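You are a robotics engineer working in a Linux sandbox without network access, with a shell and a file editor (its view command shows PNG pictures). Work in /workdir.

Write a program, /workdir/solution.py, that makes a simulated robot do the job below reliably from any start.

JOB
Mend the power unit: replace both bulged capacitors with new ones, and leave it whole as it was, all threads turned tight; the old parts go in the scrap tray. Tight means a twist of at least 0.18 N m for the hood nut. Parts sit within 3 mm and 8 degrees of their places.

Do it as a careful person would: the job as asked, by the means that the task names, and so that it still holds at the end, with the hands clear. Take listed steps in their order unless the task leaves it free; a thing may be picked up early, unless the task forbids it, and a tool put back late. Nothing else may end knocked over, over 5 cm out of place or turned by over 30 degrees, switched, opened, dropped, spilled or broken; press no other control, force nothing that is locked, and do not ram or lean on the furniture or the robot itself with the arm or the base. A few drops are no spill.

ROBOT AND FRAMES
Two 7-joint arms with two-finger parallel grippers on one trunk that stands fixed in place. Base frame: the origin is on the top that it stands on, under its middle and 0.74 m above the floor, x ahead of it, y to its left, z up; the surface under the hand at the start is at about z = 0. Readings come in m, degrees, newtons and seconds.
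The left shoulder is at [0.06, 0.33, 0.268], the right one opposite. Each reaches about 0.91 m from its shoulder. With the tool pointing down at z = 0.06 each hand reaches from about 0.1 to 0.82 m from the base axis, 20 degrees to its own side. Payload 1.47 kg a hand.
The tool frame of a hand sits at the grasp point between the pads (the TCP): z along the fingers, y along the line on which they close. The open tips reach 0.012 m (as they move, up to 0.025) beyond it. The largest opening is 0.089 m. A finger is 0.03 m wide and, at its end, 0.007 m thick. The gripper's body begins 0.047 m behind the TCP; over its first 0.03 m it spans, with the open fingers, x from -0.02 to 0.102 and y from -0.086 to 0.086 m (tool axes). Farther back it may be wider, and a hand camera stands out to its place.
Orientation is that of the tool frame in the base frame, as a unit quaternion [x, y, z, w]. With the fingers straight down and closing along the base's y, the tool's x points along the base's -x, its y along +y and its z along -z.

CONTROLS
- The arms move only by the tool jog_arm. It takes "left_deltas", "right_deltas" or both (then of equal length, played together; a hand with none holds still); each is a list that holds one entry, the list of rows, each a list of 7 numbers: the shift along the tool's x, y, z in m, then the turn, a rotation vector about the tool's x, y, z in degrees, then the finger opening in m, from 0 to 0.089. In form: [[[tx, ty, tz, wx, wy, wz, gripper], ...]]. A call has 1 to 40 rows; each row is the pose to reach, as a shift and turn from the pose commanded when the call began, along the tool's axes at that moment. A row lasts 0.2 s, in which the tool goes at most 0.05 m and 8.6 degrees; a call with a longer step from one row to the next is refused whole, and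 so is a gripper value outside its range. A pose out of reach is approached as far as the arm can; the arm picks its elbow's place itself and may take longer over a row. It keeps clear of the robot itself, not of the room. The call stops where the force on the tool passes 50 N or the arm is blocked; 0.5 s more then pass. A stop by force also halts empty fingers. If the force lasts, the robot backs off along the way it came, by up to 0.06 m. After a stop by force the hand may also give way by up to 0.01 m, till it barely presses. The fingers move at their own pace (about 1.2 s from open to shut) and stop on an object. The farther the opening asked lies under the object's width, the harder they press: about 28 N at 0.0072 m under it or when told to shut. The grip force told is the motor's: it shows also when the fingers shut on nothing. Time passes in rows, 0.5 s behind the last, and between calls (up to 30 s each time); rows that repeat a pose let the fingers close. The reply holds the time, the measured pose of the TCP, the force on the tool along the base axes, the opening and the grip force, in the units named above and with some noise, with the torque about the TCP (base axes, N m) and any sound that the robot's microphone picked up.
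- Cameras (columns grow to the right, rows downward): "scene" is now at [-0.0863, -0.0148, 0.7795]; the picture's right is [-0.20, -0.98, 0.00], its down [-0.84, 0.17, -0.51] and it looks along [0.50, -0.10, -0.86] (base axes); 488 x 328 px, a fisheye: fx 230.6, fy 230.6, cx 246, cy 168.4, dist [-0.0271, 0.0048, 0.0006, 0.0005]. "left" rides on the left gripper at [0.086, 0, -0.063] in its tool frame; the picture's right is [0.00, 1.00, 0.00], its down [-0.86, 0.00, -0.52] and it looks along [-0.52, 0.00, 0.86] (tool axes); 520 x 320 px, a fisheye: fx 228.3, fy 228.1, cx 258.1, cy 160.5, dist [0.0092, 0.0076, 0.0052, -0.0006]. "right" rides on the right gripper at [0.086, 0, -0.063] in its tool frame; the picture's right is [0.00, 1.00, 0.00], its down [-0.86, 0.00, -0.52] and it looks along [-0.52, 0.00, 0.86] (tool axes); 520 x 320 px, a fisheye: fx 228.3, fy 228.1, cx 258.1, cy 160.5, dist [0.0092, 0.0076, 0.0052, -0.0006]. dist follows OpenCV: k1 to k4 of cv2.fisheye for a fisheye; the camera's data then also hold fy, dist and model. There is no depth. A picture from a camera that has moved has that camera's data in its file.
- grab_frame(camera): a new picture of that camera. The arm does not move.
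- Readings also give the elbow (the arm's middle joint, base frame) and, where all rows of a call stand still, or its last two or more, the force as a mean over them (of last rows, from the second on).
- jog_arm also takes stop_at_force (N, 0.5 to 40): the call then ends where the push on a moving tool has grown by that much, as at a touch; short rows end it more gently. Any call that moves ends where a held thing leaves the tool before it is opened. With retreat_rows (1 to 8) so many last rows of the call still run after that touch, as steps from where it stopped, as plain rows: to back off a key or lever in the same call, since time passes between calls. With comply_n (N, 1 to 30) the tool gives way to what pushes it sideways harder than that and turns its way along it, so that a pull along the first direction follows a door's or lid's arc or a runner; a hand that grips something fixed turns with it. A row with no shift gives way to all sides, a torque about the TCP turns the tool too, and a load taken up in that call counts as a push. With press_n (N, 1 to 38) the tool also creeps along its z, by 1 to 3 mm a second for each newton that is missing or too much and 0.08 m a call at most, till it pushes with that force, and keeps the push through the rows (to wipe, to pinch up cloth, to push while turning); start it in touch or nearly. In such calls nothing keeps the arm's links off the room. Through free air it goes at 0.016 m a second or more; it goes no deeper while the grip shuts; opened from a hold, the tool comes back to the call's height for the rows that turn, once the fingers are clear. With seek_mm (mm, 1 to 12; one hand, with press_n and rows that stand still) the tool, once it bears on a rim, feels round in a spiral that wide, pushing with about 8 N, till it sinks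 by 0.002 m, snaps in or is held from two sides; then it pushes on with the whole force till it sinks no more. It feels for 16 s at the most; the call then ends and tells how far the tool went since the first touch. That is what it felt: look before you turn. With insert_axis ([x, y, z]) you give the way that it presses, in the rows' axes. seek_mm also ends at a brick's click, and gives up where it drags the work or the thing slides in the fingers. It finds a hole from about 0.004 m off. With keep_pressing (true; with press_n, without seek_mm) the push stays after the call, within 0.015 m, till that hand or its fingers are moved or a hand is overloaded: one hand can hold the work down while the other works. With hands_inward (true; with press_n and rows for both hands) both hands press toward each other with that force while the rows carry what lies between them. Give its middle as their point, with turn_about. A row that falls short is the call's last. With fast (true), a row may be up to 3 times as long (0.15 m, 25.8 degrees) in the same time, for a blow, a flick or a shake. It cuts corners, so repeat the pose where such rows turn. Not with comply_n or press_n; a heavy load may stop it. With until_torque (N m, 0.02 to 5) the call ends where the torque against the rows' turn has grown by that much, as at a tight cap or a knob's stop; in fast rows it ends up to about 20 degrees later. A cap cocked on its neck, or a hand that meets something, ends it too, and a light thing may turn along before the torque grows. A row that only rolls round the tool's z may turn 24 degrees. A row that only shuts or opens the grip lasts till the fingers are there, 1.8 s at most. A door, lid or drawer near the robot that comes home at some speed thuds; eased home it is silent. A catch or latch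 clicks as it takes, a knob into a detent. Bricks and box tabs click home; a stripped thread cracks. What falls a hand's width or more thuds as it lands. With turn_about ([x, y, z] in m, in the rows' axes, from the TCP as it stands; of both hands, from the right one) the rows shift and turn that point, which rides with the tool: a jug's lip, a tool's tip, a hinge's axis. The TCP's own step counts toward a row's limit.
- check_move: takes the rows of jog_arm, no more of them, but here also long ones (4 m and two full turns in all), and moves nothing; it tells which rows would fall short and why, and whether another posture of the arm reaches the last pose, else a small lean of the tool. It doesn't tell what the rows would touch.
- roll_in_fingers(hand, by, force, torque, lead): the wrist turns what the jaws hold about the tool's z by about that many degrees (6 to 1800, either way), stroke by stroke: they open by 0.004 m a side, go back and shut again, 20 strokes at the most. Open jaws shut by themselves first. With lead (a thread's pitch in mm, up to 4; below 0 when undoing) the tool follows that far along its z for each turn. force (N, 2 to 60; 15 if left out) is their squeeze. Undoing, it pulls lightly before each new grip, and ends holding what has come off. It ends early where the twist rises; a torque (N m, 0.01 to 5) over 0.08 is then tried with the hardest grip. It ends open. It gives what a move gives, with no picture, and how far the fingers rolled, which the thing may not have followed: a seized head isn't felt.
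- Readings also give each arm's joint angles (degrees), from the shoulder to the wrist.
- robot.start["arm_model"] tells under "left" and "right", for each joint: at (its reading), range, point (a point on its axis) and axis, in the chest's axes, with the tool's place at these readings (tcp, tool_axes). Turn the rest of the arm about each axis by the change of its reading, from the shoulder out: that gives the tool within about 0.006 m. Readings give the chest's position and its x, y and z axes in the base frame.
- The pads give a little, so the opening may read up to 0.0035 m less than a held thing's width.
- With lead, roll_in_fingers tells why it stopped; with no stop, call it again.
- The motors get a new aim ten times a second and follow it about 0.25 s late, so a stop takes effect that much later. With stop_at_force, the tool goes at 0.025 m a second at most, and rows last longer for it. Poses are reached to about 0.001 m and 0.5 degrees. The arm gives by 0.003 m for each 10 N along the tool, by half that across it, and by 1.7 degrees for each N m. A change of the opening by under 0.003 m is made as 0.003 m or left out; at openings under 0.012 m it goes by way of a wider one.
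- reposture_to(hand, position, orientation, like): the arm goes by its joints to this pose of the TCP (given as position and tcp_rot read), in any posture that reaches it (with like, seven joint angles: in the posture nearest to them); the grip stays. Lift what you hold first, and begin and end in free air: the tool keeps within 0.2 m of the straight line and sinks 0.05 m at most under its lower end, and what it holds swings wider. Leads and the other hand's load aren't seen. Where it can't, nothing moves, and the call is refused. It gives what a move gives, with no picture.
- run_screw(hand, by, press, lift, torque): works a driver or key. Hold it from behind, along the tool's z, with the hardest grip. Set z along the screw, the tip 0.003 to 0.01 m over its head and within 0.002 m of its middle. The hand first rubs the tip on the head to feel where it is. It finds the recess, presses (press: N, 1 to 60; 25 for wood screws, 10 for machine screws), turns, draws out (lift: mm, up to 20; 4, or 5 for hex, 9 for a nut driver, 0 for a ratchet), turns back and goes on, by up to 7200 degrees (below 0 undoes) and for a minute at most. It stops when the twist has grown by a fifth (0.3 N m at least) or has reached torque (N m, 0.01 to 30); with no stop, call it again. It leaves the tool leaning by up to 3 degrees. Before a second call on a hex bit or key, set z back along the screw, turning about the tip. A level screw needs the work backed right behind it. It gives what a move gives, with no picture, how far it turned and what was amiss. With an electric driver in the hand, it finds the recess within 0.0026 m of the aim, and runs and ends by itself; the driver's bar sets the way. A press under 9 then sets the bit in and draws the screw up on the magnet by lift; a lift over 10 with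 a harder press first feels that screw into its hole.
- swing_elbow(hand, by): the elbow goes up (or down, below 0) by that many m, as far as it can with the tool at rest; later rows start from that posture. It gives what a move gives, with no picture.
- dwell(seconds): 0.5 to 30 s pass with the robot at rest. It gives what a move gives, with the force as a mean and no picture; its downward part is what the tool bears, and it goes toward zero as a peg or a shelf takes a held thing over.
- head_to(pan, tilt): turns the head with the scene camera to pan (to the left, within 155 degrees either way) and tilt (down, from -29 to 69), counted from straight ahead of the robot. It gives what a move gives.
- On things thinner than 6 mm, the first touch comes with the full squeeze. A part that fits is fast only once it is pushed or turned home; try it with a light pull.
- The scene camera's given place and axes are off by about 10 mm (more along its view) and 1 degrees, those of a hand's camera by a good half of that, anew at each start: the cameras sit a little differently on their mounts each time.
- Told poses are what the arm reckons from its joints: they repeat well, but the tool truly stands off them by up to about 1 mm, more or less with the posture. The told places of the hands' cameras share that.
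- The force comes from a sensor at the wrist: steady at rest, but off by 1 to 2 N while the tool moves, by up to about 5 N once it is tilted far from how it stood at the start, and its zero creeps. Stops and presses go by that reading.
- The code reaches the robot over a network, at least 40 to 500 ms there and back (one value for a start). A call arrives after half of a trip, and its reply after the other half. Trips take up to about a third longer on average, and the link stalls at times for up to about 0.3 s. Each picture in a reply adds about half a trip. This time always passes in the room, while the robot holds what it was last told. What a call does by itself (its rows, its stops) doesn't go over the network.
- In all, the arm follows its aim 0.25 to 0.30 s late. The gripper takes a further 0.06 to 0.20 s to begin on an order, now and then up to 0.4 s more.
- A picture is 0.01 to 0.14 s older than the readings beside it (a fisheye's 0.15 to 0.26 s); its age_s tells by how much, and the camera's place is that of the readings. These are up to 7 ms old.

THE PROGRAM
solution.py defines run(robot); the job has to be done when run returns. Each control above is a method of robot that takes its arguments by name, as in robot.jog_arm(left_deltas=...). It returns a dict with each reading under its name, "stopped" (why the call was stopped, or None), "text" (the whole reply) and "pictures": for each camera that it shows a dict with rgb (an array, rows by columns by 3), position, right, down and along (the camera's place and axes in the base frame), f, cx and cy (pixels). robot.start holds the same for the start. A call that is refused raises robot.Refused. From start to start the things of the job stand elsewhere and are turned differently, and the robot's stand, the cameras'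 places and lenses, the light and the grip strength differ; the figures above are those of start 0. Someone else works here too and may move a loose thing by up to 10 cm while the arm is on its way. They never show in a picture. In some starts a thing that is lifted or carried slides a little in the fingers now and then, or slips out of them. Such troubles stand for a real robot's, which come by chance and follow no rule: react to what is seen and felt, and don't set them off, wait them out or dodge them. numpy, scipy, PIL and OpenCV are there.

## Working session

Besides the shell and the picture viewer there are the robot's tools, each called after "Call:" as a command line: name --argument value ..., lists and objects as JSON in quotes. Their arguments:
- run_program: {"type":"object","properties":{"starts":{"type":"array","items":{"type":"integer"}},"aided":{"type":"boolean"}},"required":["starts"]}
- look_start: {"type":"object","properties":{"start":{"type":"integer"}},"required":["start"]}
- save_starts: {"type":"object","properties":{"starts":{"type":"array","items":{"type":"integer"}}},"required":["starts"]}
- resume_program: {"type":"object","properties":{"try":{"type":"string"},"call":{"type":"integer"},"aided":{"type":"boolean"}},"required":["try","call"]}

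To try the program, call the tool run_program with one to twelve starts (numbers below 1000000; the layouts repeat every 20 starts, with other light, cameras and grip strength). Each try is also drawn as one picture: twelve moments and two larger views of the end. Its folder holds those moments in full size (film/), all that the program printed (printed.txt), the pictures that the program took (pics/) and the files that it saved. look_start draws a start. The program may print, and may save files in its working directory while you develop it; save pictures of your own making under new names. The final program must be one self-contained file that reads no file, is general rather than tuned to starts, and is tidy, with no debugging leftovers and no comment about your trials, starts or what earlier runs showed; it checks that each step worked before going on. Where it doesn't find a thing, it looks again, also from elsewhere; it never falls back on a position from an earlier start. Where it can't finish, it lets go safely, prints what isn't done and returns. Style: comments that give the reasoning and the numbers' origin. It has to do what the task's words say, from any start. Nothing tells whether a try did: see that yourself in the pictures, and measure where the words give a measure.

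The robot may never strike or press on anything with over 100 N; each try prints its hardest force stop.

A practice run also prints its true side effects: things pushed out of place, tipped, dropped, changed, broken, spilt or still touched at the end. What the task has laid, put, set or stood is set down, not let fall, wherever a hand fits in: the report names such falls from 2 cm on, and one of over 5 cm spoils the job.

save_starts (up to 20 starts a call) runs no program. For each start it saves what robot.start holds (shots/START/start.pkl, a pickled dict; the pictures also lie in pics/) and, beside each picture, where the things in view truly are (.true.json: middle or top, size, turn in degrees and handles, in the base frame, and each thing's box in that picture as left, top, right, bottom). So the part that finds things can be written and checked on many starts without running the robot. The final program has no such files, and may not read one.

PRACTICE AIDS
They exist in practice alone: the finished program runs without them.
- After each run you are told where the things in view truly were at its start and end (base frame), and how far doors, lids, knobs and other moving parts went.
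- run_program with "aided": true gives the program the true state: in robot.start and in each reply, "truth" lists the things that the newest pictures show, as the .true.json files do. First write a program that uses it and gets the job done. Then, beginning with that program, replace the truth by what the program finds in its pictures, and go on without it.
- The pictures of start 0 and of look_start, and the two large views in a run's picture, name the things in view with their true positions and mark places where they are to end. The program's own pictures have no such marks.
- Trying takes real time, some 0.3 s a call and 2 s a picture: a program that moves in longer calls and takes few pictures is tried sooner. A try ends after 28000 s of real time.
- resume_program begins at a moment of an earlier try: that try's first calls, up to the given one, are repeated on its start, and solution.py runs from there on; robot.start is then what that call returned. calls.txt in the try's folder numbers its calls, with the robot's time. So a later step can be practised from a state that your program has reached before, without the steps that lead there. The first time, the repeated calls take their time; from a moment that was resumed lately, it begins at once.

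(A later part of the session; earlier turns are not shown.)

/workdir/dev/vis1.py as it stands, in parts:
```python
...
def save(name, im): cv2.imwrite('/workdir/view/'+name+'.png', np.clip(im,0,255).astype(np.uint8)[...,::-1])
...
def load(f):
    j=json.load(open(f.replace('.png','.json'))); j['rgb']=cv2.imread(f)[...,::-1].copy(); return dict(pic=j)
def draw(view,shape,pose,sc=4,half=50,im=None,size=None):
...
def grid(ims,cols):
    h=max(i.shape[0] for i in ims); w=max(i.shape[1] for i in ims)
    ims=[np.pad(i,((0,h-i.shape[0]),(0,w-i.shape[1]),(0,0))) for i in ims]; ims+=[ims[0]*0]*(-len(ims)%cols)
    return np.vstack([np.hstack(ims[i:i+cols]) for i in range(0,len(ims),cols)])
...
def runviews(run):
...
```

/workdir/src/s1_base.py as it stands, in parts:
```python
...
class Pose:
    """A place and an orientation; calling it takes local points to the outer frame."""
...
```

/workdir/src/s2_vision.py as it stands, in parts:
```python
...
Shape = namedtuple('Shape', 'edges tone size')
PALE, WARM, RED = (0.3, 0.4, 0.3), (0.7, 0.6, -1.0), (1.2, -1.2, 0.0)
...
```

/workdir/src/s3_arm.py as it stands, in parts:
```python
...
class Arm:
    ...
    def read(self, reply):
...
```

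```bash
cd /workdir; cat src/hooks.py src/d_all.py src/d_spare.py src/d_x.py; cat dev/lg.sh dev/ed.py dev/vis1.py; ls runs; nproc
```

```text
# ---------------------------------------------------------------------------- DEV HOOKS
import sys, pickle, base64, zlib, traceback, time
np.set_printoptions(suppress=True, linewidth=250, precision=2)
def _f(x):
    if isinstance(x, (float, np.floating)): return f'{x:.4g}' if abs(x) < 0.1 else f'{x:.2f}'
    if isinstance(x, dict): return '{' + ', '.join(f'{k}: {_f(v)}' for k, v in x.items()) + '}'
    if isinstance(x, (list, tuple)): return '(' + ', '.join(_f(v) for v in x) + ')'
    return str(x)
class Spy:
    def __init__(s, robot, n0=0):
        s._r, s.start, s.Refused, s.n, s.t, s.truth, s.seen = robot, robot.start, robot.Refused, n0, 0, None, {}
    def __getattr__(s, name):
        def call(**kw):
            r = getattr(s._r, name)(**kw); s.n += 1
            s.t = r.get('time_s', s.t)
            assert s.t < CAP_T, 'time cap'
            if r.get('truth'): s.truth = r['truth']
            side = 'right' if 'right_deltas' in kw else 'left'
            opt = {k: v for k, v in kw.items() if not k.endswith('deltas')}
            extra = [l for l in r['text'].split('\n') if not l.startswith(('left_', 'right_', 'time_s', 'chest', 'head pan', 'stopped', 'taken', 'truth'))]
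            if name == 'check_move': print(f'  [{s.n}] check', r['text'][:150].replace('\n', ' '))
            elif name == 'grab_frame': print(f'  [{s.n}] t={s.t} pic')
            else:
                R = Rotation.from_quat(r[side + '_tcp_rot']).as_matrix()
                rows = len(kw[side + '_deltas'][0]) if side + '_deltas' in kw else ''
                print(f"  [{s.n}] t={s.t} {side[0]}{rows} {opt or ''} p={np.round(np.array(r[side+'_position'])*1000,1)} yaw={heading(R[:,1])-90:.1f} lean={np.degrees(np.arctan2(R[2,0],-R[2,2])):.1f} F={r[side+'_contact_force']} Tz={r[side+'_wrist_torque'][2]} w={r[side+'_gripper_width']} q={np.round(r[side+'_joint angles']).astype(int)} {'STOP ' + str(r['stopped'])[:90] if r['stopped'] else ''}", *[e[:160] for e in extra])
            sys.stdout.flush()
            return r
        return call
Job.note = lambda self, *w: print('*', *[_f(x) for x in w])
_look, _views = Job.look, []
def _spied_look(self):
    v = _look(self)
    _views.append(dict(n=self.robot.n, tool=(v.tool.p, v.tool.R), mount=(self.mount.p, self.mount.R), truth=self.robot.truth,
                       unit=self.unit and (self.unit.p, self.unit.R), w=self.arm.width))
    pickle.dump(_views, open('views.pkl', 'wb'))
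    return v
Job.look = _spied_look
def _pack(x):
    if isinstance(x, Pose): return ('@P', x.p.tolist(), x.R.tolist())
    if isinstance(x, Stance): return ('@S', x.p.tolist(), float(x.yaw), float(x.lean))
    if isinstance(x, np.ndarray): return ('@A', x.tolist())
    if isinstance(x, np.generic): return x.item()
    if isinstance(x, dict): return {k: _pack(v) for k, v in x.items()}
    if isinstance(x, list): return [_pack(v) for v in x]
    return x
def _unpack(x):
    if isinstance(x, tuple) and x and x[0] == '@P': return Pose(x[1], np.array(x[2]))
    if isinstance(x, tuple) and x and x[0] == '@S': return Stance(np.array(x[1]), x[2], x[3])
    if isinstance(x, tuple) and x and x[0] == '@A': return np.array(x[1])
    if isinstance(x, dict): return {k: _unpack(v) for k, v in x.items()}
    if isinstance(x, list): return [_unpack(v) for v in x]
    return x
def checkpoint(job, k):
    st = dict(step=k, n=job.robot.n, job=_pack({a: b for a, b in job.__dict__.items() if a not in ('robot', 'arm')}),
              arm=_pack({a: getattr(job.arm, a) for a in ('aim', 'opening', 'holding')}))
    open('states.txt', 'a').write(repr(st) + '\n')
def restore(robot, st):
    job = Job.__new__(Job); job.robot = robot; job.arm = Arm(robot, 'left')
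    job.__dict__.update(_unpack(st['job'])); job.arm.__dict__.update(_unpack(st['arm']))
    return job
STATE, TRIES, CAP_T = None, 2, 1500
def dev_run(robot, body):
    out = sys.stdout; sys.stdout = open('log.txt', 'w'); msg = 'END ok'
    print('*', __import__('os').getcwd())
    spy = Spy(robot, STATE['n'] if STATE else 0)
    try:
        body(restore(spy, STATE) if STATE else Job(spy))
    except Exception as e:
        traceback.print_exc(file=sys.stdout); msg = f'END {type(e).__name__} {e}'[:200]
    print(msg, spy.t); sys.stdout.close(); sys.stdout = out
    print(msg, spy.t, [l.strip()[:70] for l in open('log.txt') if l[0] not in ' *=ETD<\n'][:6])
def do_steps(job, first=0, last=99):
    for k, (name, step, args) in enumerate(job.steps()):
        if k < (STATE['step'] if STATE else first) or k > last: continue
        print('==', k, name, job.robot.t); checkpoint(job, k)
        job.attempt(step, *args, tries=TRIES)
    checkpoint(job, last + 1)
def run(robot): dev_run(robot, do_steps)
def body(job):
    do_steps(job, 0, 1)
    _ub = unit_blocks
    job.blocks = lambda b=job.blocks: b() + [Block(job.unit @ Pose([0, 0, 0.09]), 0.063, 0.114)]
    held = job.get_spare()
    job.recheck(HELD_CAP, held, job.look())
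    job.arm.go(raised(job.arm.aim, 0.03))
    job.recheck(HELD_CAP, held, job.look())
def run(robot): dev_run(robot, body)
def body(job):
    a=job.arm; r=job.robot; N=job.note
    job.sight_unit()
    y=0.022; cap=job.unit@job.socket(y)
    st=Stance(cap.p+[0,0,CAP_ABOVE],cap.yaw+180)
    over=job.look_at(cap.p,z=0.125)
    job.travel(raised(st,0.04),0.035); v=job.look(); job.check_unit(v)
    for vs,rise in (([v],0),([over],0),([v,over],0.003)):
        m=fit(vs,CAP,cap,rise=rise); N('pre',m.quality,(m.pose.p-cap.p)*1000,m.pose.yaw-cap.yaw)
    a.go(raised(st,0.02),exact=True); job.grip(st,0.025)
    held=job.in_hand(cap); N('F',a.force)
    held=job.recheck(HELD_CAP,held,job.look())
    inward=(a.shoulder-st.p)*[1,1,0]; inward/=np.linalg.norm(inward)
    def pull():
        a.feel(raised(a.aim._replace(p=at_height(a.aim.p,st.p[2])),0.011),25,stride=0.003)
    def approach(dx,dy,dyaw):
        nonlocal held
        s=stance_for(held,cap.p,cap.yaw-yaw_in_hand(held)+360*round((st.yaw-cap.yaw+yaw_in_hand(held))/360))
        a.go(raised(s,0.011)); held=job.recheck(HELD_CAP,held,job.look())
        s=stance_for(held,cap.p+[dx/1000,dy/1000,0],s.yaw+wrap(cap.yaw-yaw_in_hand(held)-s.yaw)+dyaw)
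        a.go(raised(s,0.0095),exact=True)
        a.feel(raised(s,0.004),3,stride=0.0015); N('touch',(a.pose.p-s.p)*1000,a.force)
        return s
    def tilted(s):
        p0=a.aim; p1=p0._replace(p=p0.p+inward*0.0018-[0,0,0.0045]); p2=raised(p1,-0.008)
        a.play(a.line(p0,p1,0,0.001)+a.line(p1,p2,0,0.001),stop_at_force=22)
    def comply(s):
        a.play([(a.aim,0)]*8,press_n=18,comply_n=1); a.aim=a.measured(a.aim.yaw)._replace(lean=0.0)
    def steps(s):
        for k in range(11):
            a.play([(a.aim._replace(p=a.aim.p+inward*0.0004*(k<5)-[0,0,0.001]),0)]*2); N('step',k,(a.pose.p-s.p)*1000,a.force)
            if a.force[2]>24: break
    def trial(fn,dx,dy,dyaw):
        s=approach(dx,dy,dyaw); fn(s); z=a.pose.p[2]-s.p[2]
        N('RESULT',fn.__name__,dx,dy,dyaw,'IN' if z<0.0025 else 'out',(a.pose.p-s.p)*1000,a.force,'snap' in a.text)
        pull()
    pull()
    trial(steps,0,0,0); trial(comply,0,0,0)
    for d in ((0,0,0),(1,0,0),(-1,0,0),(0,1,0),(0,-1,0),(0,0,3),(0,0,-3),(1.6,0,0),(-1.6,0,0),(0,1.6,0),(0,-1.6,0),(0,0,6),(0,0,-6),(2.3,0,0),(0,2.3,0),(-2.3,0,0),(0,-2.3,0)):
        trial(tilted,*d)
def run(robot): dev_run(robot, body)
#!/bin/bash
# compact log view: lg.sh run [from [to]]
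sed -e 's/left joints allow a turn about the tool.s z of: \[[^]]*\]//; s/right joints allow.*//' -e 's/  */ /g' -e 's/, / /g' -e "s/{'stop_at_force': \([0-9.]*\)}/sf\1/" -e 's/STOP stopped in row \([0-9]*\) (left hand): the force on the tool changed by as much as was asked.\{0,8\}/TOUCH r\1/' -e 's/ lean=-\?0\.[0-2]//' /workdir/runs/$1/log.txt | grep -v '^ *\[[0-9]*\] t=[0-9.]* pic' | grep -v '^ *File\|~~\|^  *[a-z]\|^$\|^During' | awk -v a="${2:-0}" -v b="${3:-99999}" '{ if (match($0,/^ *\[[0-9]+\]/)) { n=substr($0,RSTART,RLENGTH); gsub(/[^0-9]/,"",n); n+=0 } if (n>=a+0 && n<=b+0) print }' | { if [ -z "$Q" ]; then sed 's/ q=\[[^]]*\]//'; else cat; fi; } | cut -c1-${W:-260}
def sub(f, old, new, count=1):
    p='/workdir/src/'+f; s=open(p).read()
    assert s.count(old)>=1, ('missing', old[:60])
    assert count!=1 or s.count(old)==1, ('ambiguous', old[:60])
    open(p,'w').write(s.replace(old,new))
def cut(f, a, b, new):
    p='/workdir/src/'+f; s=open(p).read()
    assert s.count(a)==1, ('start', s.count(a), a[:60])
    i=s.index(a); j=s.index(b,i+1) if b else len(s)
    open(p,'w').write(s[:i]+new+s[j:])
import pickle, glob, json, time, sys
exec(open('/workdir/src/s1_base.py').read()); exec(open('/workdir/src/s2_vision.py').read())
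def save(name, im): cv2.imwrite('/workdir/view/'+name+'.png', np.clip(im,0,255).astype(np.uint8)[...,::-1])
def shots(d): return [pickle.load(open(f,'rb')) for f in sorted(glob.glob(f'/workdir/runs/{d}/shot_*.pkl'))]
_a=np.arctan2(0.5175,0.8557)
M0=Pose([0.086,0,-0.063],np.array([[0,-np.cos(_a),-np.sin(_a)],[1,0,0],[0,-np.sin(_a),np.cos(_a)]]))
def campose(p):
    u,_,vt=np.linalg.svd(np.column_stack([p['right'],p['down'],p['along']])); return Pose(p['position'],u@vt)
def mkview(s,mount=M0):
    t=campose(s['pic'])@M0.inverse()
    if 'p' in s: t.p=np.array(s['p'])
    return View(s['pic'],t,mount,0.089)
def load(f):
    j=json.load(open(f.replace('.png','.json'))); j['rgb']=cv2.imread(f)[...,::-1].copy(); return dict(pic=j)
def draw(view,shape,pose,sc=4,half=50,im=None,size=None):
    c=view.pixels(pose.p); 
    if size: sc=size/(2*half)
    Mx=np.array([[-sc,0,sc*(half+c[0])],[0,-sc,sc*(half+c[1])]])
    n=int(2*half*sc)
    im=cv2.warpAffine(255*(view.rgb/255)**0.7,Mx,(n,n),flags=cv2.INTER_CUBIC)
    im=np.clip(im,0,255).astype(np.uint8)
    for a,b in view.pixels(pose(shape.edges(pose.local(view.eye.p))))@Mx[:,:2].T+Mx[:,2]:
        m=(a+b)/2; cv2.circle(im,tuple(int(v*16) for v in m),16,(0,255,0),-1,cv2.LINE_AA,4)
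    return im
def grid(ims,cols):
    h=max(i.shape[0] for i in ims); w=max(i.shape[1] for i in ims)
    ims=[np.pad(i,((0,h-i.shape[0]),(0,w-i.shape[1]),(0,0))) for i in ims]; ims+=[ims[0]*0]*(-len(ims)%cols)
    return np.vstack([np.hstack(ims[i:i+cols]) for i in range(0,len(ims),cols)])
def tr(s,name): return [t for t in s['truth'] if t['name']==name and 'centre' in t]
for _f in ('s3_arm','s4_hand','s5_job'): exec(open(f'/workdir/src/{_f}.py').read())
np.set_printoptions(suppress=True, linewidth=200, precision=2)
def runviews(run):
    vs=pickle.load(open(f'/workdir/runs/{run}/views.pkl','rb'))
    fs=sorted(glob.glob(f'/workdir/runs/{run}/pics/*_left.png'),key=lambda f:int(f.split('/')[-1].split('_')[0]))
    fs=[f for f in fs if not f.endswith('/000_left.png')]
    pics=[load(f)['pic'] for f in fs]
    out={}; k=0
    for v in vs:
        t=Pose(*v['tool']); e=t(M0.p)
        while k<len(pics) and np.linalg.norm(np.array(pics[k]['position'])-e)>0.004: k+=1
        if k>=len(pics): break
        w=View(pics[k],t,Pose(*v['mount']),v['w']); w.truth=v['truth']; w.unit=v['unit'] and Pose(*v['unit']); w.file=fs[k]; w.w=v['w']; out[v['n']]=w; k+=1
    return out
def fakejob(v,hood_on=True):
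    j=Job.__new__(Job); j.unit=v.unit; j.hood_on=hood_on; j.mount=v.tool.inverse()@v.eye; j.tray=j.holder=None; j.filled=set(SOCKETS); j.note=lambda *a:print('   *',*a); return j
002_start1
003_start0
004_start0
005_start0
006_start0
007_start0
008_start0
009_start0
009_start11
009_start15
009_start18
010_start20
010_start21
010_start22
010_start23
010_start24
010_start26
010_start27
010_start28
010_start31
010_start36
010_start38
010_start39
011_start42
011_start43
011_start55
012_start42
012_start43
012_start55
013_start41
013_start44
013_start58
014_start58
015_start58
016_start41
016_start45
016_start49
016_start52
017_start41
2
```

View /workdir/start0/pics/000_scene.png

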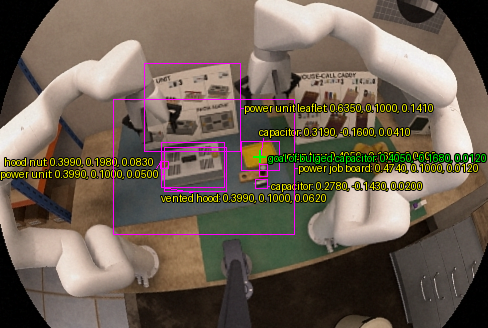

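```bash
cd /workdir; ls runs/016_start41 runs/016_start41/film; cut -c1-40 runs/016_start41/states.txt; dev/lg.sh 016_start41 | tail -60
```

```text
runs/016_start41:
calls.txt
film
film.png
log.txt
pics
printed.txt
solution.py
states.txt
views.pkl

runs/016_start41/film:
00_0s.png
01_31s.png
02_58s.png
03_86s.png
04_117s.png
05_155s.png
06_223s.png
07_282s.png
08_356s.png
09_447s.png
10_552s.png
11_670s.png
{'step': 0, 'n': 0, 'job': {'told_mount'
{'step': 1, 'n': 1, 'job': {'told_mount'
{'step': 2, 'n': 11, 'job': {'told_mount
{'step': 3, 'n': 32, 'job': {'told_mount
{'step': 4, 'n': 56, 'job': {'told_mount
{'step': 5, 'n': 72, 'job': {'told_mount
{'step': 6, 'n': 88, 'job': {'told_mount
{'step': 7, 'n': 102, 'job': {'told_moun
{'step': 8, 'n': 117, 'job': {'told_moun
{'step': 9, 'n': 131, 'job': {'told_moun
{'step': 10, 'n': 169, 'job': {'told_mou
{'step': 11, 'n': 293, 'job': {'told_mou
{'step': 12, 'n': 315, 'job': {'told_mou
{'step': 13, 'n': 336, 'job': {'told_mou
 [308] t=602.1 l2 p=[397.6 48.7 121.2] yaw=-269.8 F=[0.3 0.1 -0.3] Tz=0.01 w=0.016 
 [309] t=603.2 l2 p=[398.7 47.4 121. ] yaw=-269.8 F=[0.2 0.2 -0.4] Tz=0.01 w=0.016 
 [310] t=605.4 l7 sf4 p=[398.6 48. 101.9] yaw=-269.8 F=[0.5 0.7 -0.2] Tz=-0.02 w=0.016 
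 [311] t=607.4 l6 sf3.5 p=[398.8 48.1 94.3] yaw=-269.8 F=[0.2 0.5 0.1] Tz=0.01 w=0.016 TOUCH r6
* studs [0.61 0.31 0.19] [0.2 0.5 0.1]
 [312] t=608.8 l1 p=[398.8 48.1 94.3] yaw=-269.8 F=[0.3 0.3 -0.1] Tz=0.02 w=0.0323 
 [313] t=609.9 l2 p=[398.1 47.8 134.6] yaw=-269.8 F=[0.1 0.4 0.1] Tz=0.02 w=0.0323 
 [314] t=611.0 l2 p=[398.9 53.1 165.5] yaw=89.7 F=[0.1 0.5 -0.1] Tz=0.02 w=0.0323 
* locate clamp bar 0.97 [399.75 47.78 75.23] 0.02864
* back clamp bar [ 0.57 -0.39 75.23] 0.07789
== 12 put the hood back 611.0
 [316] t=612.9 l2 p=[398.9 27.5 155.6] yaw=89.6 F=[0.4 0.0 0.3] Tz=0.01 w=0.0323 
* sight 0.79 [0.23 0.38 0. ] -0.003469
 [318] t=615.3 l6 p=[395.2 235.6 149.2] yaw=89.6 lean=0.3 F=[0.3 0.4 0.3] Tz=0.01 w=0.0323 
* locate hood 0.94 [394.53 252.31 59.02] 90.00
 [320] t=619.3 l13 p=[395.3 251.9 126.7] yaw=-180.1 F=[0.4 0.4 0.1] Tz=0.01 w=0.0405 
* pick hood 0.91 [394.63 252.63 58.58] 89.89
 [322] t=620.9 l2 p=[395.1 252.4 111.2] yaw=-180.1 F=[0.1 0.5 0.1] Tz=0.01 w=0.0405 
 [323] t=622.0 l2 p=[395. 252.5 111.3] yaw=-180.1 F=[0.1 0.3 0.1] Tz=0.01 w=0.0405 
 [324] t=623.8 l5 sf7 p=[394.8 252.1 86.6] yaw=-180.1 F=[0.4 0.4 0.0] Tz=0.01 w=0.0405 
 [325] t=625.3 l1 p=[394.5 252.4 86.4] yaw=-180.1 F=[0.0 0.6 0.0] Tz=-0.01 w=0.016 
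 [326] t=629.2 l16 p=[399. 48.8 185.1] yaw=89.8 F=[0.2 0.5 -2.1] Tz=0.01 w=0.016 
 [327] t=630.4 l2 p=[399.2 48.7 175.4] yaw=89.8 F=[0.3 0.2 -2.4] Tz=0.01 w=0.016 
* held 0.72 0.72 [-0.95 -0.82 27.82] -89.96 was [ 0.08 0. 27.82] -89.99 loose [-1.1 -0.79 28.13] [0.21 0.16]
 [329] t=632.1 l2 p=[398. 47.7 173.3] yaw=89.8 F=[0.2 0.2 -2.1] Tz=0.0 w=0.016 
 [330] t=633.2 l2 p=[398.1 47.7 173.4] yaw=89.8 F=[0.3 0.3 -2.1] Tz=0.01 w=0.016 
 [331] t=638.0 l20 sf4 p=[398.6 48. 112.6] yaw=89.8 F=[0.5 0.3 -2.1] Tz=0.01 w=0.016 
 [332] t=640.0 l6 sf3.5 p=[399. 47.7 105. ] yaw=89.8 F=[0.4 0.5 -2.1] Tz=0.02 w=0.016 TOUCH r6
* studs [0.41 0.09 0.18] [ 0.4 0.5 -2.1]
 [333] t=641.3 l1 p=[399.2 47.6 105. ] yaw=89.8 F=[0.4 0.5 0.0] Tz=0.02 w=0.0394 
 [334] t=642.4 l2 p=[398.7 47.2 145.2] yaw=89.8 F=[0.3 0.3 -0.2] Tz=0.02 w=0.0394 
 [335] t=643.6 l2 p=[399.3 29.7 167.2] yaw=89.8 F=[0.4 0.1 0.1] Tz=0.01 w=0.0394 
* locate hood 0.89 [399.79 47.23 76.89] -0.19
* back hood [ 0.39 -1.33 76.89] -0.14
== 13 put the nuts on 643.6
 [337] t=645.5 l2 p=[400.1 36.9 206.9] yaw=89.8 F=[0.2 0.3 -0.1] Tz=0.02 w=0.0394 
* sight 0.96 [-0.2 0.03 0. ] -0.04146
 [339] t=648.6 l10 p=[345.5 392. 134.5] yaw=89.8 F=[0.1 0.1 0.2] Tz=0.01 w=0.0394 
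* locate nut 0.98 [345.85 341.71 29.2 ] 95.54
 [341] t=650.9 l5 p=[346.8 341.2 82.8] yaw=89.8 F=[0.1 0.4 0.1] Tz=0.01 w=0.0394 
* pick nut 0.68 [345.92 340.82 32.29] 95.44
 [343] t=652.4 l2 p=[346.4 340.8 71.1] yaw=89.8 F=[0.1 0.4 0.3] Tz=0.02 w=0.0394 
 [344] t=653.5 l2 p=[346.7 340.9 71.4] yaw=89.8 F=[0.1 0.4 0.1] Tz=0.02 w=0.0394 
 [345] t=655.3 l5 sf7 p=[347.1 341. 46.3] yaw=89.8 F=[0.1 0.3 0.3] Tz=0.01 w=0.0394 
 [346] t=656.8 l1 p=[347.1 341. 46.3] yaw=89.8 F=[0.2 0.2 0.3] Tz=0.01 w=0.0 
refit nut: the fingers closed on 0.000 m instead of 0.026 m
 [347] t=658.1 l1 p=[347. 341. 46.3] yaw=89.8 F=[0.1 0.3 0.1] Tz=0.02 w=0.0099 
 [348] t=659.5 l3 p=[346.4 340.7 134.6] yaw=89.8 F=[0.3 0.3 -0.1] Tz=0.01 w=0.0099 
 [349] t=662.0 l9 p=[398.8 36.4 207.3] yaw=89.8 F=[0.4 0.2 0.0] Tz=0.02 w=0.0099 
* sight 0.93 [0.33 0.39 0. ] 0.05342
 [351] t=663.6 l2 p=[399.1 37. 207.3] yaw=89.8 F=[0.4 0.3 -0.2] Tz=0.01 w=0.0099 
* sight 0.93 [-0.14 -0.26 -0. ] -0.007138
 [353] t=666.8 l10 p=[346.3 391.2 134.3] yaw=89.8 F=[0.5 0.1 -0.1] Tz=0.02 w=0.0099 
* locate nut 0.97 [345.86 339.49 35.86] 106.07
 [355] t=668.8 l4 p=[346.2 339.7 90. ] yaw=89.8 F=[0.2 0.4 0.1] Tz=0.01 w=0.0401 
refit nut: the nut is no longer where it was seen
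 [357] t=670.3 l2 p=[346.7 339.7 134.7] yaw=89.8 F=[0.2 0.3 0.0] Tz=0.01 w=0.0401 
Traceback (most recent call last):
<run_path>.Trouble: the nut is no longer where it was seen
END Trouble the nut is no longer where it was seen 670.3
```

```bash
cd /workdir; for d in runs/01*; do echo "$d $(grep -c 'slipped\|left the tool\|leaves' $d/log.txt) $(grep '^==' $d/log.txt | tail -1) | $(tail -1 $d/log.txt | cut -c1-90)"; done; python3 - <<'E'
import pickle,numpy as np
for k in range(20):
    s=pickle.load(open(f'/workdir/shots/{k}/start.pkl','rb'))
    print(k,s['left_position'],np.round(s['left_tcp_rot'],2),s['right_position'])
E
```

```text
runs/010_start20 0  | [27]  t=29.6 p=[ 318.5 -150.4  114.8] e=[-0.5 -0.4 -0.2] er=[-0.   -0.16 -0.08] F=[0.1 0.1
runs/010_start21 0  | [27]  t=31.3 p=[ 318.7 -199.4  114.7] e=[-0.3  0.6 -0.3] er=[-0.08  0.08 -0.08] F=[0.8 0.5
runs/010_start22 0  | [27]  t=34.0 p=[ 377.  -129.7  115.3] e=[-0.7  0.5  0.3] er=[ 0.    0.   -0.15] F=[ 0.  -0
runs/010_start23 0  | [27]  t=34.0 p=[ 365.9 -241.9  115.7] e=[-0.1  0.1  0.7] er=[0.23 0.11 0.  ] F=[ 0.2 -0.2 
runs/010_start24 0  | [27]  t=35.3 p=[ 362.7 -174.9  114.7] e=[-0.3  0.1 -0.3] er=[-0.    0.   -0.17] F=[-0.4 -0
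runs/010_start26 0  | [27]  t=29.2 p=[367.2 383.1 135.4] e=[ 51.9 425.8  20.4] er=[ 5.0000e-02  3.8000e-01 -1.69
runs/010_start27 0  | [27]  t=31.2 p=[146.8 -19.7  15.2] e=[-174.2  152.3  -99.8] er=[  0.     0.36 -94.36] F=[-
runs/010_start28 0  | [27]  t=31.0 p=[97.4 95.5 40.6] e=[-187.2  297.2  -74.4] er=[-2.0000e-02  6.3000e-01 -1.25
runs/010_start31 0  | [27]  t=31.5 p=[ 353.8 -240.1  115.2] e=[-0.3  0.4  0.2] er=[-0.14 -0.08 -0.18] F=[0.2 0.3
runs/010_start36 0  | [27]  t=42.6 p=[329.9 447.2 134.3] e=[-27.3 568.3  19.3] er=[ 1.4000e-01  7.0000e-02 -1.54
runs/010_start38 0  | [27]  t=30.2 p=[ 254.2 -245.5  115.4] e=[-0.5 -0.1  0.4] er=[0.   0.   0.02] F=[-0.2  0.  
runs/010_start39 0  | [27]  t=31.4 p=[ 313.5 -238.   115. ] e=[-0.4  0.2  0. ] er=[-0.18  0.14 -0.07] F=[0.3 0.2
runs/011_start42 0 == 1 find the unit 3.9 | END KeyError 'left_position' 15.2
runs/011_start43 0 == 1 find the unit 4.0 | END KeyError 'left_position' 15.4
runs/011_start55 0 == 1 find the unit 4.3 | END KeyError 'left_position' 12.4
runs/012_start42 0 == 1 find the unit 3.9 | END ok 132.8
runs/012_start43 0 == 1 find the unit 4.0 | END Trouble the hand fell short of its goal 69.4
runs/012_start55 0 == 1 find the unit 4.3 | END Trouble the fingers met something on the way down 111.9
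runs/013_start41 0 == 6 tell the bulged capacitors 257.9 | END Trouble the unit is not where it was 283.7
runs/013_start44 0 == 4 take the hood off 200.2 | END Trouble the hand fell short of its goal 1214.7
runs/013_start58 0 == 4 take the hood off 194.1 | END Trouble the hand fell short of its goal 426.5
runs/014_start58 0  | END Refused 0.5 is not a number from -0.4 to 0.4 7.5
runs/015_start58 0  | END ok 47.2
runs/016_start41 0 == 13 put the nuts on 643.6 | END Trouble the nut is no longer where it was seen 670.3
runs/016_start45 0 == 1 find the unit 5.0 | END Trouble the hand fell short of its goal 76.1
runs/016_start49 0 == 6 tell the bulged capacitors 286.8 | END Trouble it is not clear which capacitors are bulged 311.6
runs/016_start52 0 == 1 find the unit 4.1 | END Trouble the hand fell short of its goal 76.0
runs/017_start41 0  | END ok 499.8
0 [0.3632, 0.1466, 0.3093] [0. 1. 0. 0.] [0.355, -0.165, 0.3579]
1 [0.357, 0.1604, 0.3169] [0. 1. 0. 0.] [0.421, -0.1941, 0.3007]
2 [0.4029, 0.228, 0.2723] [ 0.  1. -0.  0.] [0.4301, -0.1707, 0.2656]
3 [0.3366, 0.2007, 0.361] [ 0.  1. -0. -0.] [0.3799, -0.0935, 0.2947]
4 [0.4557, 0.2012, 0.3143] [0. 1. 0. 0.] [0.3734, -0.1176, 0.3368]
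5 [0.445, 0.266, 0.2627] [0. 1. 0. 0.] [0.3791, -0.0988, 0.3187]
6 [0.4051, 0.3827, 0.2864] [0. 1. 0. 0.] [0.3894, -0.042, 0.3088]
7 [0.4128, 0.2089, 0.2703] [0. 1. 0. 0.] [0.3635, -0.146, 0.3342]
8 [0.3477, 0.3058, 0.3596] [ 0.  1.  0. -0.] [0.3887, -0.0464, 0.2825]
9 [0.4152, 0.2053, 0.3155] [-0.  1.  0.  0.] [0.3805, -0.0882, 0.3181]
10 [0.4157, 0.2033, 0.2849] [0. 1. 0. 0.] [0.4529, -0.0952, 0.2832]
11 [0.458, 0.2099, 0.2641] [0. 1. 0. 0.] [0.3645, -0.1438, 0.3443]
12 [0.4053, 0.2801, 0.3264] [ 0.  1.  0. -0.] [0.5374, -0.0336, 0.2552]
13 [0.4149, 0.2046, 0.3067] [ 0.  1.  0. -0.] [0.3657, -0.1404, 0.32]
14 [0.4771, 0.4055, 0.3107] [0. 1. 0. 0.] [0.5092, -0.0809, 0.3497]
15 [0.4121, 0.2111, 0.3245] [-0.  1.  0.  0.] [0.4344, -0.1603, 0.2953]
16 [0.3519, 0.3004, 0.3343] [-0.  1.  0.  0.] [0.3887, -0.0451, 0.3107]
17 [0.422, 0.1899, 0.275] [ 0.  1.  0. -0.] [0.4169, -0.2023, 0.3182]
18 [0.3644, 0.1441, 0.3379] [0. 1. 0. 0.] [0.3642, -0.1443, 0.3359]
19 [0.4195, 0.1965, 0.2991] [-0.  1.  0.  0.] [0.3788, -0.0997, 0.3114]
```

```bash
cd /workdir; dev/lg.sh 016_start41 1 60; cat runs/016_start41/printed.txt | head -30
```

```text
 [1] t=4.5 r19 p=[ 200.6 -600.7 359.4] yaw=-90.0 F=[0.3 0.1 0.1] Tz=0.0 w=0.0887 
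== 1 find the unit 4.5
 [2] t=13.3 l12 p=[445.9 55.5 171.4] yaw=89.7 F=[-0.1 -0.4 -0.1] Tz=-0.01 w=0.0887 
 [4] t=15.0 l3 p=[365.9 56.5 171.4] yaw=89.6 F=[0.0 0.2 -0.1] Tz=-0.01 w=0.0887 
 [6] t=18.4 l12 p=[376.1 5.4 171.7] yaw=-180.2 F=[-0.3 -0.2 -0.4] Tz=-0.01 w=0.0887 
 [8] t=20.3 l4 p=[376.2 106.5 171.8] yaw=-180.2 F=[-0.1 -0.3 -0.3] Tz=-0.01 w=0.0887 
 [10] t=23.4 l10 p=[406.2 55.2 172. ] yaw=-105.2 F=[0.0 -0.1 -0.2] Tz=-0.01 w=0.0887 
== 2 undo the nuts 23.4
 [12] t=31.1 l21 p=[344.7 370.3 220.2] yaw=89.7 F=[-0.2 -0.4 -0.3] Tz=0.0 w=0.0887 
 [14] t=33.6 l7 p=[399.1 146.5 134.4] yaw=89.7 F=[-0.3 -0.2 -0.1] Tz=0.0 w=0.0394 
* unit 0.62 [-0.12 0.36 -0. ] 0.11
 [16] t=35.1 l2 p=[399.5 146.4 124. ] yaw=89.7 F=[0.0 -0.2 -0.3] Tz=-0.01 w=0.0394 
 [17] t=36.2 l2 p=[399.4 146.4 125.3] yaw=89.7 F=[0.0 -0.2 -0.3] Tz=0.0 w=0.0394 
 [18] t=37.8 l4 sf7 p=[399.2 146.3 104.7] yaw=89.8 F=[0.0 -0.2 -0.3] Tz=0.0 w=0.0394 
 [19] t=43.1 l18 p=[398.8 147.7 105. ] yaw=-74.7 F=[-2.6 3.0 1.4] Tz=-0.02 w=0.0275 
 [20] t=50.5 l26 p=[399. 147.4 106. ] yaw=-74.7 F=[-0.5 3.1 1.0] Tz=-0.01 w=0.0275 
 [21] t=57.6 l26 p=[399.1 147.3 107. ] yaw=-75.0 F=[-0.3 2.7 0.3] Tz=-0.03 w=0.0275 
 [22] t=64.8 l26 p=[399. 147.3 107.5] yaw=-75.0 F=[-0.3 2.8 0.1] Tz=-0.02 w=0.0275 
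 [23] t=71.7 l26 p=[398.9 147.2 108.5] yaw=-74.9 F=[-0.4 2.7 0.6] Tz=-0.02 w=0.0275 
 [24] t=78.7 l26 p=[398.9 147.3 108.7] yaw=-74.7 F=[0.6 2.8 -0.3] Tz=-0.02 w=0.0275 
 [25] t=85.6 l26 p=[398.9 147.3 109.9] yaw=-74.5 F=[-0.5 3.2 0.2] Tz=-0.04 w=0.0275 
 [26] t=93.0 l26 p=[398.9 146.9 111.3] yaw=-74.9 F=[-0.1 2.6 -0.3] Tz=0.0 w=0.0275 
 [27] t=94.5 l4 sf5 p=[399.4 146.6 117. ] yaw=-74.9 F=[-0.1 0.9 -0.8] Tz=-0.01 w=0.0275 
 [28] t=95.7 l2 sf12 p=[399.2 146.5 124.4] yaw=-74.9 F=[0.1 -0.1 -0.7] Tz=-0.01 w=0.0275 
 [29] t=102.0 l28 p=[344.5 344.3 48.4] yaw=90.0 F=[0.0 -0.1 -0.2] Tz=0.01 w=0.0275 
 [30] t=104.4 l12 sf3.5 p=[344.8 344.5 35.7] yaw=90.0 F=[-0.6 0.0 0.3] Tz=-0.02 w=0.0272 TOUCH r8
* laid nut 0.0002
 [31] t=105.5 l1 p=[344.8 344.5 35.6] yaw=90.0 F=[-0.3 -0.2 -0.4] Tz=-0.01 w=0.0394 
 [32] t=106.9 l3 p=[344.4 344. 85.3] yaw=90.0 F=[0.0 -0.3 -0.4] Tz=0.0 w=0.0394 
== 3 undo the nuts 106.9
 [33] t=110.0 l11 p=[379.1 -1.8 219.5] yaw=90.0 F=[-0.2 0.1 -0.2] Tz=0.0 w=0.0394 
 [34] t=111.1 l {'hand': 'left' 'position': [0.3791332154263419 -0.0015004931937804833 0.22] 'orientation': [-0.7065738930630733 0.7076392680184533 0.0 0.0] 'like': [46.08894988016869 0 0 135 0 55 -43.99737582896029]} p=[379. -1.5 219.6] yaw=90.0 F=[-0.2 0.0 -
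 [35] t=114.0 l10 p=[444.1 370. 219.9] yaw=-269.9 F=[-0.2 0.1 -0.2] Tz=0.0 w=0.0394 
 [37] t=117.4 l11 p=[398.6 -50. 134.5] yaw=90.0 F=[0.0 0.1 -0.4] Tz=-0.01 w=0.0394 
* unit 0.46 [ 0.06 -0.6 -0. ] -0.03596
 [39] t=118.9 l2 p=[399.2 -49.2 124.7] yaw=-269.9 F=[-0.4 -0.1 -0.5] Tz=-0.01 w=0.0394 
 [40] t=120.5 l4 sf7 p=[399.3 -49.1 104.2] yaw=-270.0 F=[0.1 -0.2 -0.1] Tz=0.01 w=0.0391 
 [41] t=125.8 l18 p=[398.6 -49.4 105.4] yaw=-93.2 F=[-2.7 2.1 0.5] Tz=-0.03 w=0.0258 
 [42] t=132.9 l26 p=[398.6 -49.5 105.8] yaw=-93.0 F=[-3.2 1.1 0.5] Tz=-0.04 w=0.0258 
 [43] t=140.5 l26 p=[398.4 -49.4 106.9] yaw=-93.0 F=[-0.7 0.2 -0.2] Tz=-0.01 w=0.0258 
 [44] t=147.8 l26 p=[398.9 -49.1 107.6] yaw=-93.2 F=[-0.6 0.3 -0.7] Tz=-0.01 w=0.0258 
 [45] t=155.0 l26 p=[398.6 -49.8 108.8] yaw=-93.0 F=[-1.3 -0.2 0.3] Tz=-0.02 w=0.0258 
 [46] t=162.3 l26 p=[398.4 -48.9 109. ] yaw=-93.2 F=[-0.8 3.0 0.2] Tz=-0.03 w=0.0258 
 [47] t=169.5 l26 p=[398.6 -49.4 109.8] yaw=-93.2 F=[-0.3 0.3 -0.1] Tz=0.02 w=0.0258 
 [48] t=176.6 l26 p=[398.8 -49.3 110.9] yaw=-93.0 lean=-0.3 F=[-0.8 0.0 -0.1] Tz=0.0 w=0.0258 
 [49] t=177.9 l4 sf5 p=[398.8 -49.3 110.9] yaw=-93.1 lean=-0.3 F=[-0.4 -0.1 -0.2] Tz=0.01 w=0.0258 TOUCH r3
 [50] t=185.1 l26 p=[398.9 -49.4 110.5] yaw=-93.2 F=[-0.1 0.3 -0.3] Tz=0.0 w=0.0258 
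 [51] t=186.6 l4 sf5 p=[398.9 -49.4 116.2] yaw=-93.3 F=[0.2 0.0 -0.7] Tz=0.01 w=0.0258 
 [52] t=187.8 l2 sf12 p=[399. -49.8 123.5] yaw=-93.3 F=[0.0 -0.2 -0.9] Tz=-0.01 w=0.0258 
 [53] t=193.7 l26 p=[444.7 344.1 47.8] yaw=89.8 F=[0.1 -0.3 -0.5] Tz=-0.01 w=0.0258 
 [54] t=196.1 l12 sf3.5 p=[444.6 344.3 34.8] yaw=-269.9 F=[0.0 -0.1 -0.2] Tz=0.0 w=0.0258 TOUCH r8
* laid nut -0.0007
 [55] t=197.4 l1 p=[444.6 344.3 34.8] yaw=90.0 F=[0.1 0.1 -0.1] Tz=0.0 w=0.0401 
 [56] t=198.8 l3 p=[444.4 344.5 85.1] yaw=90.0 F=[0.0 -0.1 -0.2] Tz=0.0 w=0.0401 
== 4 take the hood off 198.8
 [57] t=201.9 l12 p=[379.1 -1.6 219.8] yaw=90.0 F=[-0.1 -0.1 -0.2] Tz=0.0 w=0.0401 
 [58] t=203.5 l {'hand': 'left' 'position': [0.3791332154263419 -0.0015004931937804833 0.22] 'orientation': [-0.7065738930630733 0.7076392680184533 0.0 0.0] 'like': [46.08894988016869 0 0 135 0 55 -43.99737582896029]} p=[379. -1.8 219.7] yaw=90.0 F=[-0.2 0.0 -
 [59] t=206.0 l8 p=[394.2 279.3 220.1] yaw=90.0 F=[0.1 -0.2 -0.3] Tz=-0.01 w=0.0401 
END Trouble the nut is no longer where it was seen 670.3 ['refit nut: the fingers closed on 0.000 m instead of 0.026 m', 'refit nut: the nut is no longer where it was seen']
```

```bash
cd /workdir; dev/lg.sh 016_start41 88 200 | grep -v '^ \[' | cut -c1-200; echo; dev/lg.sh 016_start41 131 172 | cut -c1-150
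```

```text
== 6 tell the bulged capacitors 256.6
* sight 0.81 [ 0.2 -0.26 0. ] 0.01048
* stains {-0.066: (0 0.14) -0.022: (0.60 0) 0.022: (0 0) 0.066: (0.61 0.03125)}
* locate tray 0.49 [ 398.12 -225.68 31.51] -4.56
* locate tray 0.99 [ 396.73 -241.08 31.14] 175.39
== 7 scrap the bulged capacitors 277.0
* unit 0.60 [-0.43 0.11 0. ] -0.007327
* old 0.48 [ 0.83 -2.46 -0. ] -6.95
* gripped [-0.2 -0.21 0.4 ] [-1.1 0.2 0.2]
* locate tray 0.94 [ 396.77 -241.49 31.58] -4.61
* scrap 0.0003235
== 8 scrap the bulged capacitors 301.3
* unit 0.80 [-0.32 0.25 0. ] 0.01719
* old 0.48 [ 1.2 -2.39 -0. ] -9.18
* gripped [-0.08 -0.11 -0.2 ] [-1.2 -0.1 0.6]
* locate tray 0.94 [ 397.18 -241.26 31.44] -4.77
* scrap 0.0004588
== 9 fit the new capacitors 323.5
* sight 0.82 [-0.23 0.15 0. ] 0.03657
* locate tray 0.99 [ 397.21 -241.26 31.69] -4.70
* locate holder 0.83 [ 319.04 -177.2 25.03] -0.0977
* guesses ((0.95 123 [ 319. -212. 45.]) (0.81 100 [ 266. -133. 19.]))
* cap 0.86 [ 319.8 -212.65 44.38] [-0.03 0.05 1. ] -22.69 (0 0)
* held 0.62 0.91 [-0.46 -0.75 21.7 ] -172.87 was [ 0.02 0. 21.7 ] 179.84 loose [-3.75 -0.78 24.7 ] [-1.13 0.42]
* held 0.75 0.94 [-0.26 -0.79 21.7 ] -172.83 was [ 0.02 0. 21.7 ] 179.84 loose [-6.11 -0.62 25.32] [1.79 0.12]
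* unit 0.54 [-0.04 0.48 0. ] 0.03216
* touch [ 0.3 -0.3 8. ] [ 0.1 -0.2 -0.2]
* pushed [ 1.1 -1. 5.7] [-5.5 2.5 19.7]
* held 0.77 0.93 [-0.23 -1.1 21.7 ] -172.91 was [-0.26 -0.79 21.7 ] -172.83 loose [-6.36 -0.66 25.06] [ 2.92 -0.58]
* unit 0.40 [0.02 0.52 0. ] 0.06215
* touch [ 1.39 -0.77 7.7 ] [ 1.1 -0.2 0.6]
* pushed [ 1.09 -1.17 -0.3 ] [-4. 2.4 15.9]
* new 0.60 [ 0.99 0.39 -1.99] -90.98
== 10 fit the new capacitors 382.7
* sight 0.80 [ 0.14 -0.05 0. ] -0.04852
* locate tray 0.99 [ 397.04 -241.21 31.54] -4.68
* locate holder 0.98 [ 319.27 -176.98 25.12] -0.0672
* guesses ((0.84 106 [ 266. -133. 19.]))
* free 0.80 [ 266.58 -133.63 18.37] [0.71 0.7 0.05]
* pins (0.11 1.23)
* cap 0.80 [ 266.61 -134.1 20.5 ] [-0.71 -0.7 0. ] -45.21 (0 0)
* pregrasp 0.71 [ 0.42 -0.52 -0. ]
* lifted 0.97 [-5.87 -0.89 21.61] [ 0.94 0.01 -0.34] was [-5.63 0. 21.36] [ 0.94 0. -0.35]
* stood 150 -0.0005868 [-0.1 2.6 0.5]
* locate tray 0.99 [ 397.02 -241.23 31.32] -4.69

 [131] t=323.5 l3 p=[ 395.4 -266.7 110.5] yaw=90.0 F=[0.0 0.1 0.1] Tz=0.01 w=0.0357 
== 9 fit the new capacitors 323.5
 [132] t=326.0 l9 p=[398.8 27.7 154.8] yaw=90.0 F=[0.2 -0.1 0.0] Tz=0.0 w=0.0357 
* sight 0.82 [-0.23 0.15 0. ] 0.03657
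 [134] t=328.6 l7 p=[ 396.8 -222.3 134.9] yaw=90.0 F=[0.0 -0.2 0.0] Tz=-0.01 w=0.0357 
* locate tray 0.99 [ 397.21 -241.26 31.69] -4.70
 [136] t=330.8 l4 p=[ 318.6 -128.7 135.3] yaw=90.0 F=[0.2 -0.1 -0.1] Tz=0.01 w=0.0357 
* locate holder 0.83 [ 319.04 -177.2 25.03] -0.0977
* guesses ((0.95 123 [ 319. -212. 45.]) (0.81 100 [ 266. -133. 19.]))
 [138] t=337.3 l13 p=[ 264.6 -211.8 124.9] yaw=-180.1 F=[-0.1 -0.3 0.0] Tz=0.0 w=0.0357 
 [140] t=341.2 l14 p=[ 318.9 -157.7 125.2] yaw=89.8 F=[-0.1 -0.2 0.2] Tz=0.01 w=0.0357 
* cap 0.86 [ 319.8 -212.65 44.38] [-0.03 0.05 1. ] -22.69 (0 0)
 [142] t=348.8 l12 p=[ 320.2 -212.6 106.5] yaw=-202.7 F=[0.2 0.1 0.2] Tz=0.0 w=0.0357 
 [144] t=351.2 l6 p=[ 319.2 -213. 106.9] yaw=87.6 F=[0.1 0.1 0.1] Tz=0.01 w=0.0357 
 [146] t=353.0 l2 p=[ 319.2 -212.6 96.5] yaw=86.7 F=[0.1 0.1 0.2] Tz=0.0 w=0.0357 
 [147] t=354.1 l2 p=[ 319.3 -211.3 96. ] yaw=86.7 F=[0.0 -0.1 -0.2] Tz=0.0 w=0.0357 
 [148] t=356.0 l6 sf7 p=[ 319.4 -211.8 65.6] yaw=86.7 F=[0.1 -0.3 0.0] Tz=0.0 w=0.0357 
 [149] t=357.6 l1 p=[ 319.2 -211.9 65.7] yaw=86.7 F=[-0.2 -0.3 0.4] Tz=0.0 w=0.0248 
* held 0.62 0.91 [-0.46 -0.75 21.7 ] -172.87 was [ 0.02 0. 21.7 ] 179.84 loose [-3.75 -0.78 24.7 ] [-1.13 0.42]
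 [151] t=361.1 l12 p=[399.2 115.4 127.6] yaw=-269.8 F=[0.0 0.2 -0.3] Tz=0.01 w=0.0248 
 [152] t=362.5 l3 p=[399.4 114.8 78.3] yaw=-269.8 F=[0.4 -0.2 -0.1] Tz=0.01 w=0.0248 
* held 0.75 0.94 [-0.26 -0.79 21.7 ] -172.83 was [ 0.02 0. 21.7 ] 179.84 loose [-6.11 -0.62 25.32] [1.79 0.12]
* unit 0.54 [-0.04 0.48 0. ] 0.03216
 [154] t=364.1 l2 p=[398.2 114.4 76.9] yaw=82.8 F=[0.2 0.0 -0.1] Tz=0.0 w=0.0248 
 [155] t=365.4 l4 sf3 p=[398.7 113.9 75.7] yaw=82.8 F=[0.1 -0.2 -0.2] Tz=0.01 w=0.0248 TOUCH r3
* touch [ 0.3 -0.3 8. ] [ 0.1 -0.2 -0.2]
 [156] t=367.8 l8 {'press_n': 20} p=[399.5 113.2 73.4] yaw=82.9 F=[-5.5 2.5 19.7] Tz=0.08 w=0.0248 
* pushed [ 1.1 -1. 5.7] [-5.5 2.5 19.7]
 [157] t=368.9 l2 p=[399.4 113.4 73.5] yaw=82.9 F=[-0.7 0.2 6.4] Tz=0.05 w=0.0248 
 [158] t=370.1 l2 p=[397.2 115.3 76.7] yaw=82.8 F=[0.2 -0.1 0.0] Tz=0.01 w=0.0248 
 [159] t=371.2 l2 p=[397.2 115. 75.5] yaw=82.8 F=[0.2 -0.1 -0.3] Tz=0.01 w=0.0248 
 [160] t=372.3 l2 p=[399. 113.7 78.8] yaw=82.8 F=[0.2 0.1 -0.4] Tz=0.01 w=0.0248 
* held 0.77 0.93 [-0.23 -1.1 21.7 ] -172.91 was [-0.26 -0.79 21.7 ] -172.83 loose [-6.36 -0.66 25.06] [ 2.92 -0.58]
* unit 0.40 [0.02 0.52 0. ] 0.06215
 [162] t=373.9 l2 p=[398. 115. 76.9] yaw=82.8 F=[0.5 -0.1 -0.5] Tz=0.0 w=0.0248 
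 [163] t=375.1 l2 p=[399. 114. 76.5] yaw=82.8 F=[0.3 -0.2 -0.4] Tz=0.01 w=0.0248 
 [164] t=376.5 l4 sf3 p=[399.5 113.5 75.4] yaw=82.8 F=[1.1 -0.2 0.6] Tz=0.01 w=0.0248 TOUCH r4
* touch [ 1.39 -0.77 7.7 ] [ 1.1 -0.2 0.6]
 [165] t=378.9 l8 {'press_n': 20} p=[399.2 113.1 67.4] yaw=82.9 F=[-4.0 2.4 15.9] Tz=0.09 w=0.0248 heard: snap
* pushed [ 1.09 -1.17 -0.3 ] [-4. 2.4 15.9]
 [166] t=380.4 l1 p=[399.1 113.3 67.3] yaw=83.1 F=[0.4 -0.1 0.0] Tz=-0.01 w=0.0343 
 [167] t=381.6 l2 p=[398.1 114.8 100.1] yaw=83.1 F=[0.0 0.0 0.0] Tz=0.0 w=0.0343 
 [168] t=382.7 l2 p=[398.5 113.5 107.6] yaw=82.6 lean=-0.3 F=[0.0 0.1 -0.2] Tz=0.0 w=0.0343 
* new 0.60 [ 0.99 0.39 -1.99] -90.98
== 10 fit the new capacitors 382.7
 [170] t=384.8 l4 p=[399. 26.3 154.2] yaw=89.4 lean=-0.3 F=[0.3 -0.2 0.2] Tz=0.0 w=0.0343 
 [171] t=385.9 l2 p=[399. 28.8 155.2] yaw=-269.8 F=[-0.1 -0.2 0.0] Tz=0.01 w=0.0343 
* sight 0.80 [ 0.14 -0.05 0. ] -0.04852
```

```bash
cd /workdir; cat > dev/t1.py <<'E'
exec(open('/workdir/dev/vis1.py').read())
V=runviews('016_start41'); print(sorted(V))
ims=[]
for n in (139,141,143,145,150,153):
    v=V[n]; c=np.array([0.3192,-0.212,0.044]) if n<153 else v.tool([0,0,0.022])
    ims.append(draw(v,Shape(lambda e:np.zeros((1,2,3)),PALE,0),Pose(c),half=60,size=400))
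save('a',grid(ims,3))
E
python3 dev/t1.py
```

```text
[3, 5, 7, 9, 11, 13, 15, 36, 38, 60, 62, 64, 76, 78, 80, 92, 94, 96, 98, 100, 102, 104, 110, 113, 119, 124, 127, 133, 135, 137, 139, 141, 143, 145, 150, 153, 161, 169, 172, 175, 177, 179, 181, 185, 190, 200, 202, 204, 206, 208, 210, 224, 226, 228, 230, 232, 234, 239, 242, 250, 258, 267, 276, 285, 293, 295, 297, 299, 307, 315, 317, 319, 321, 328, 336, 338, 340, 342, 350, 352, 354, 356]
```

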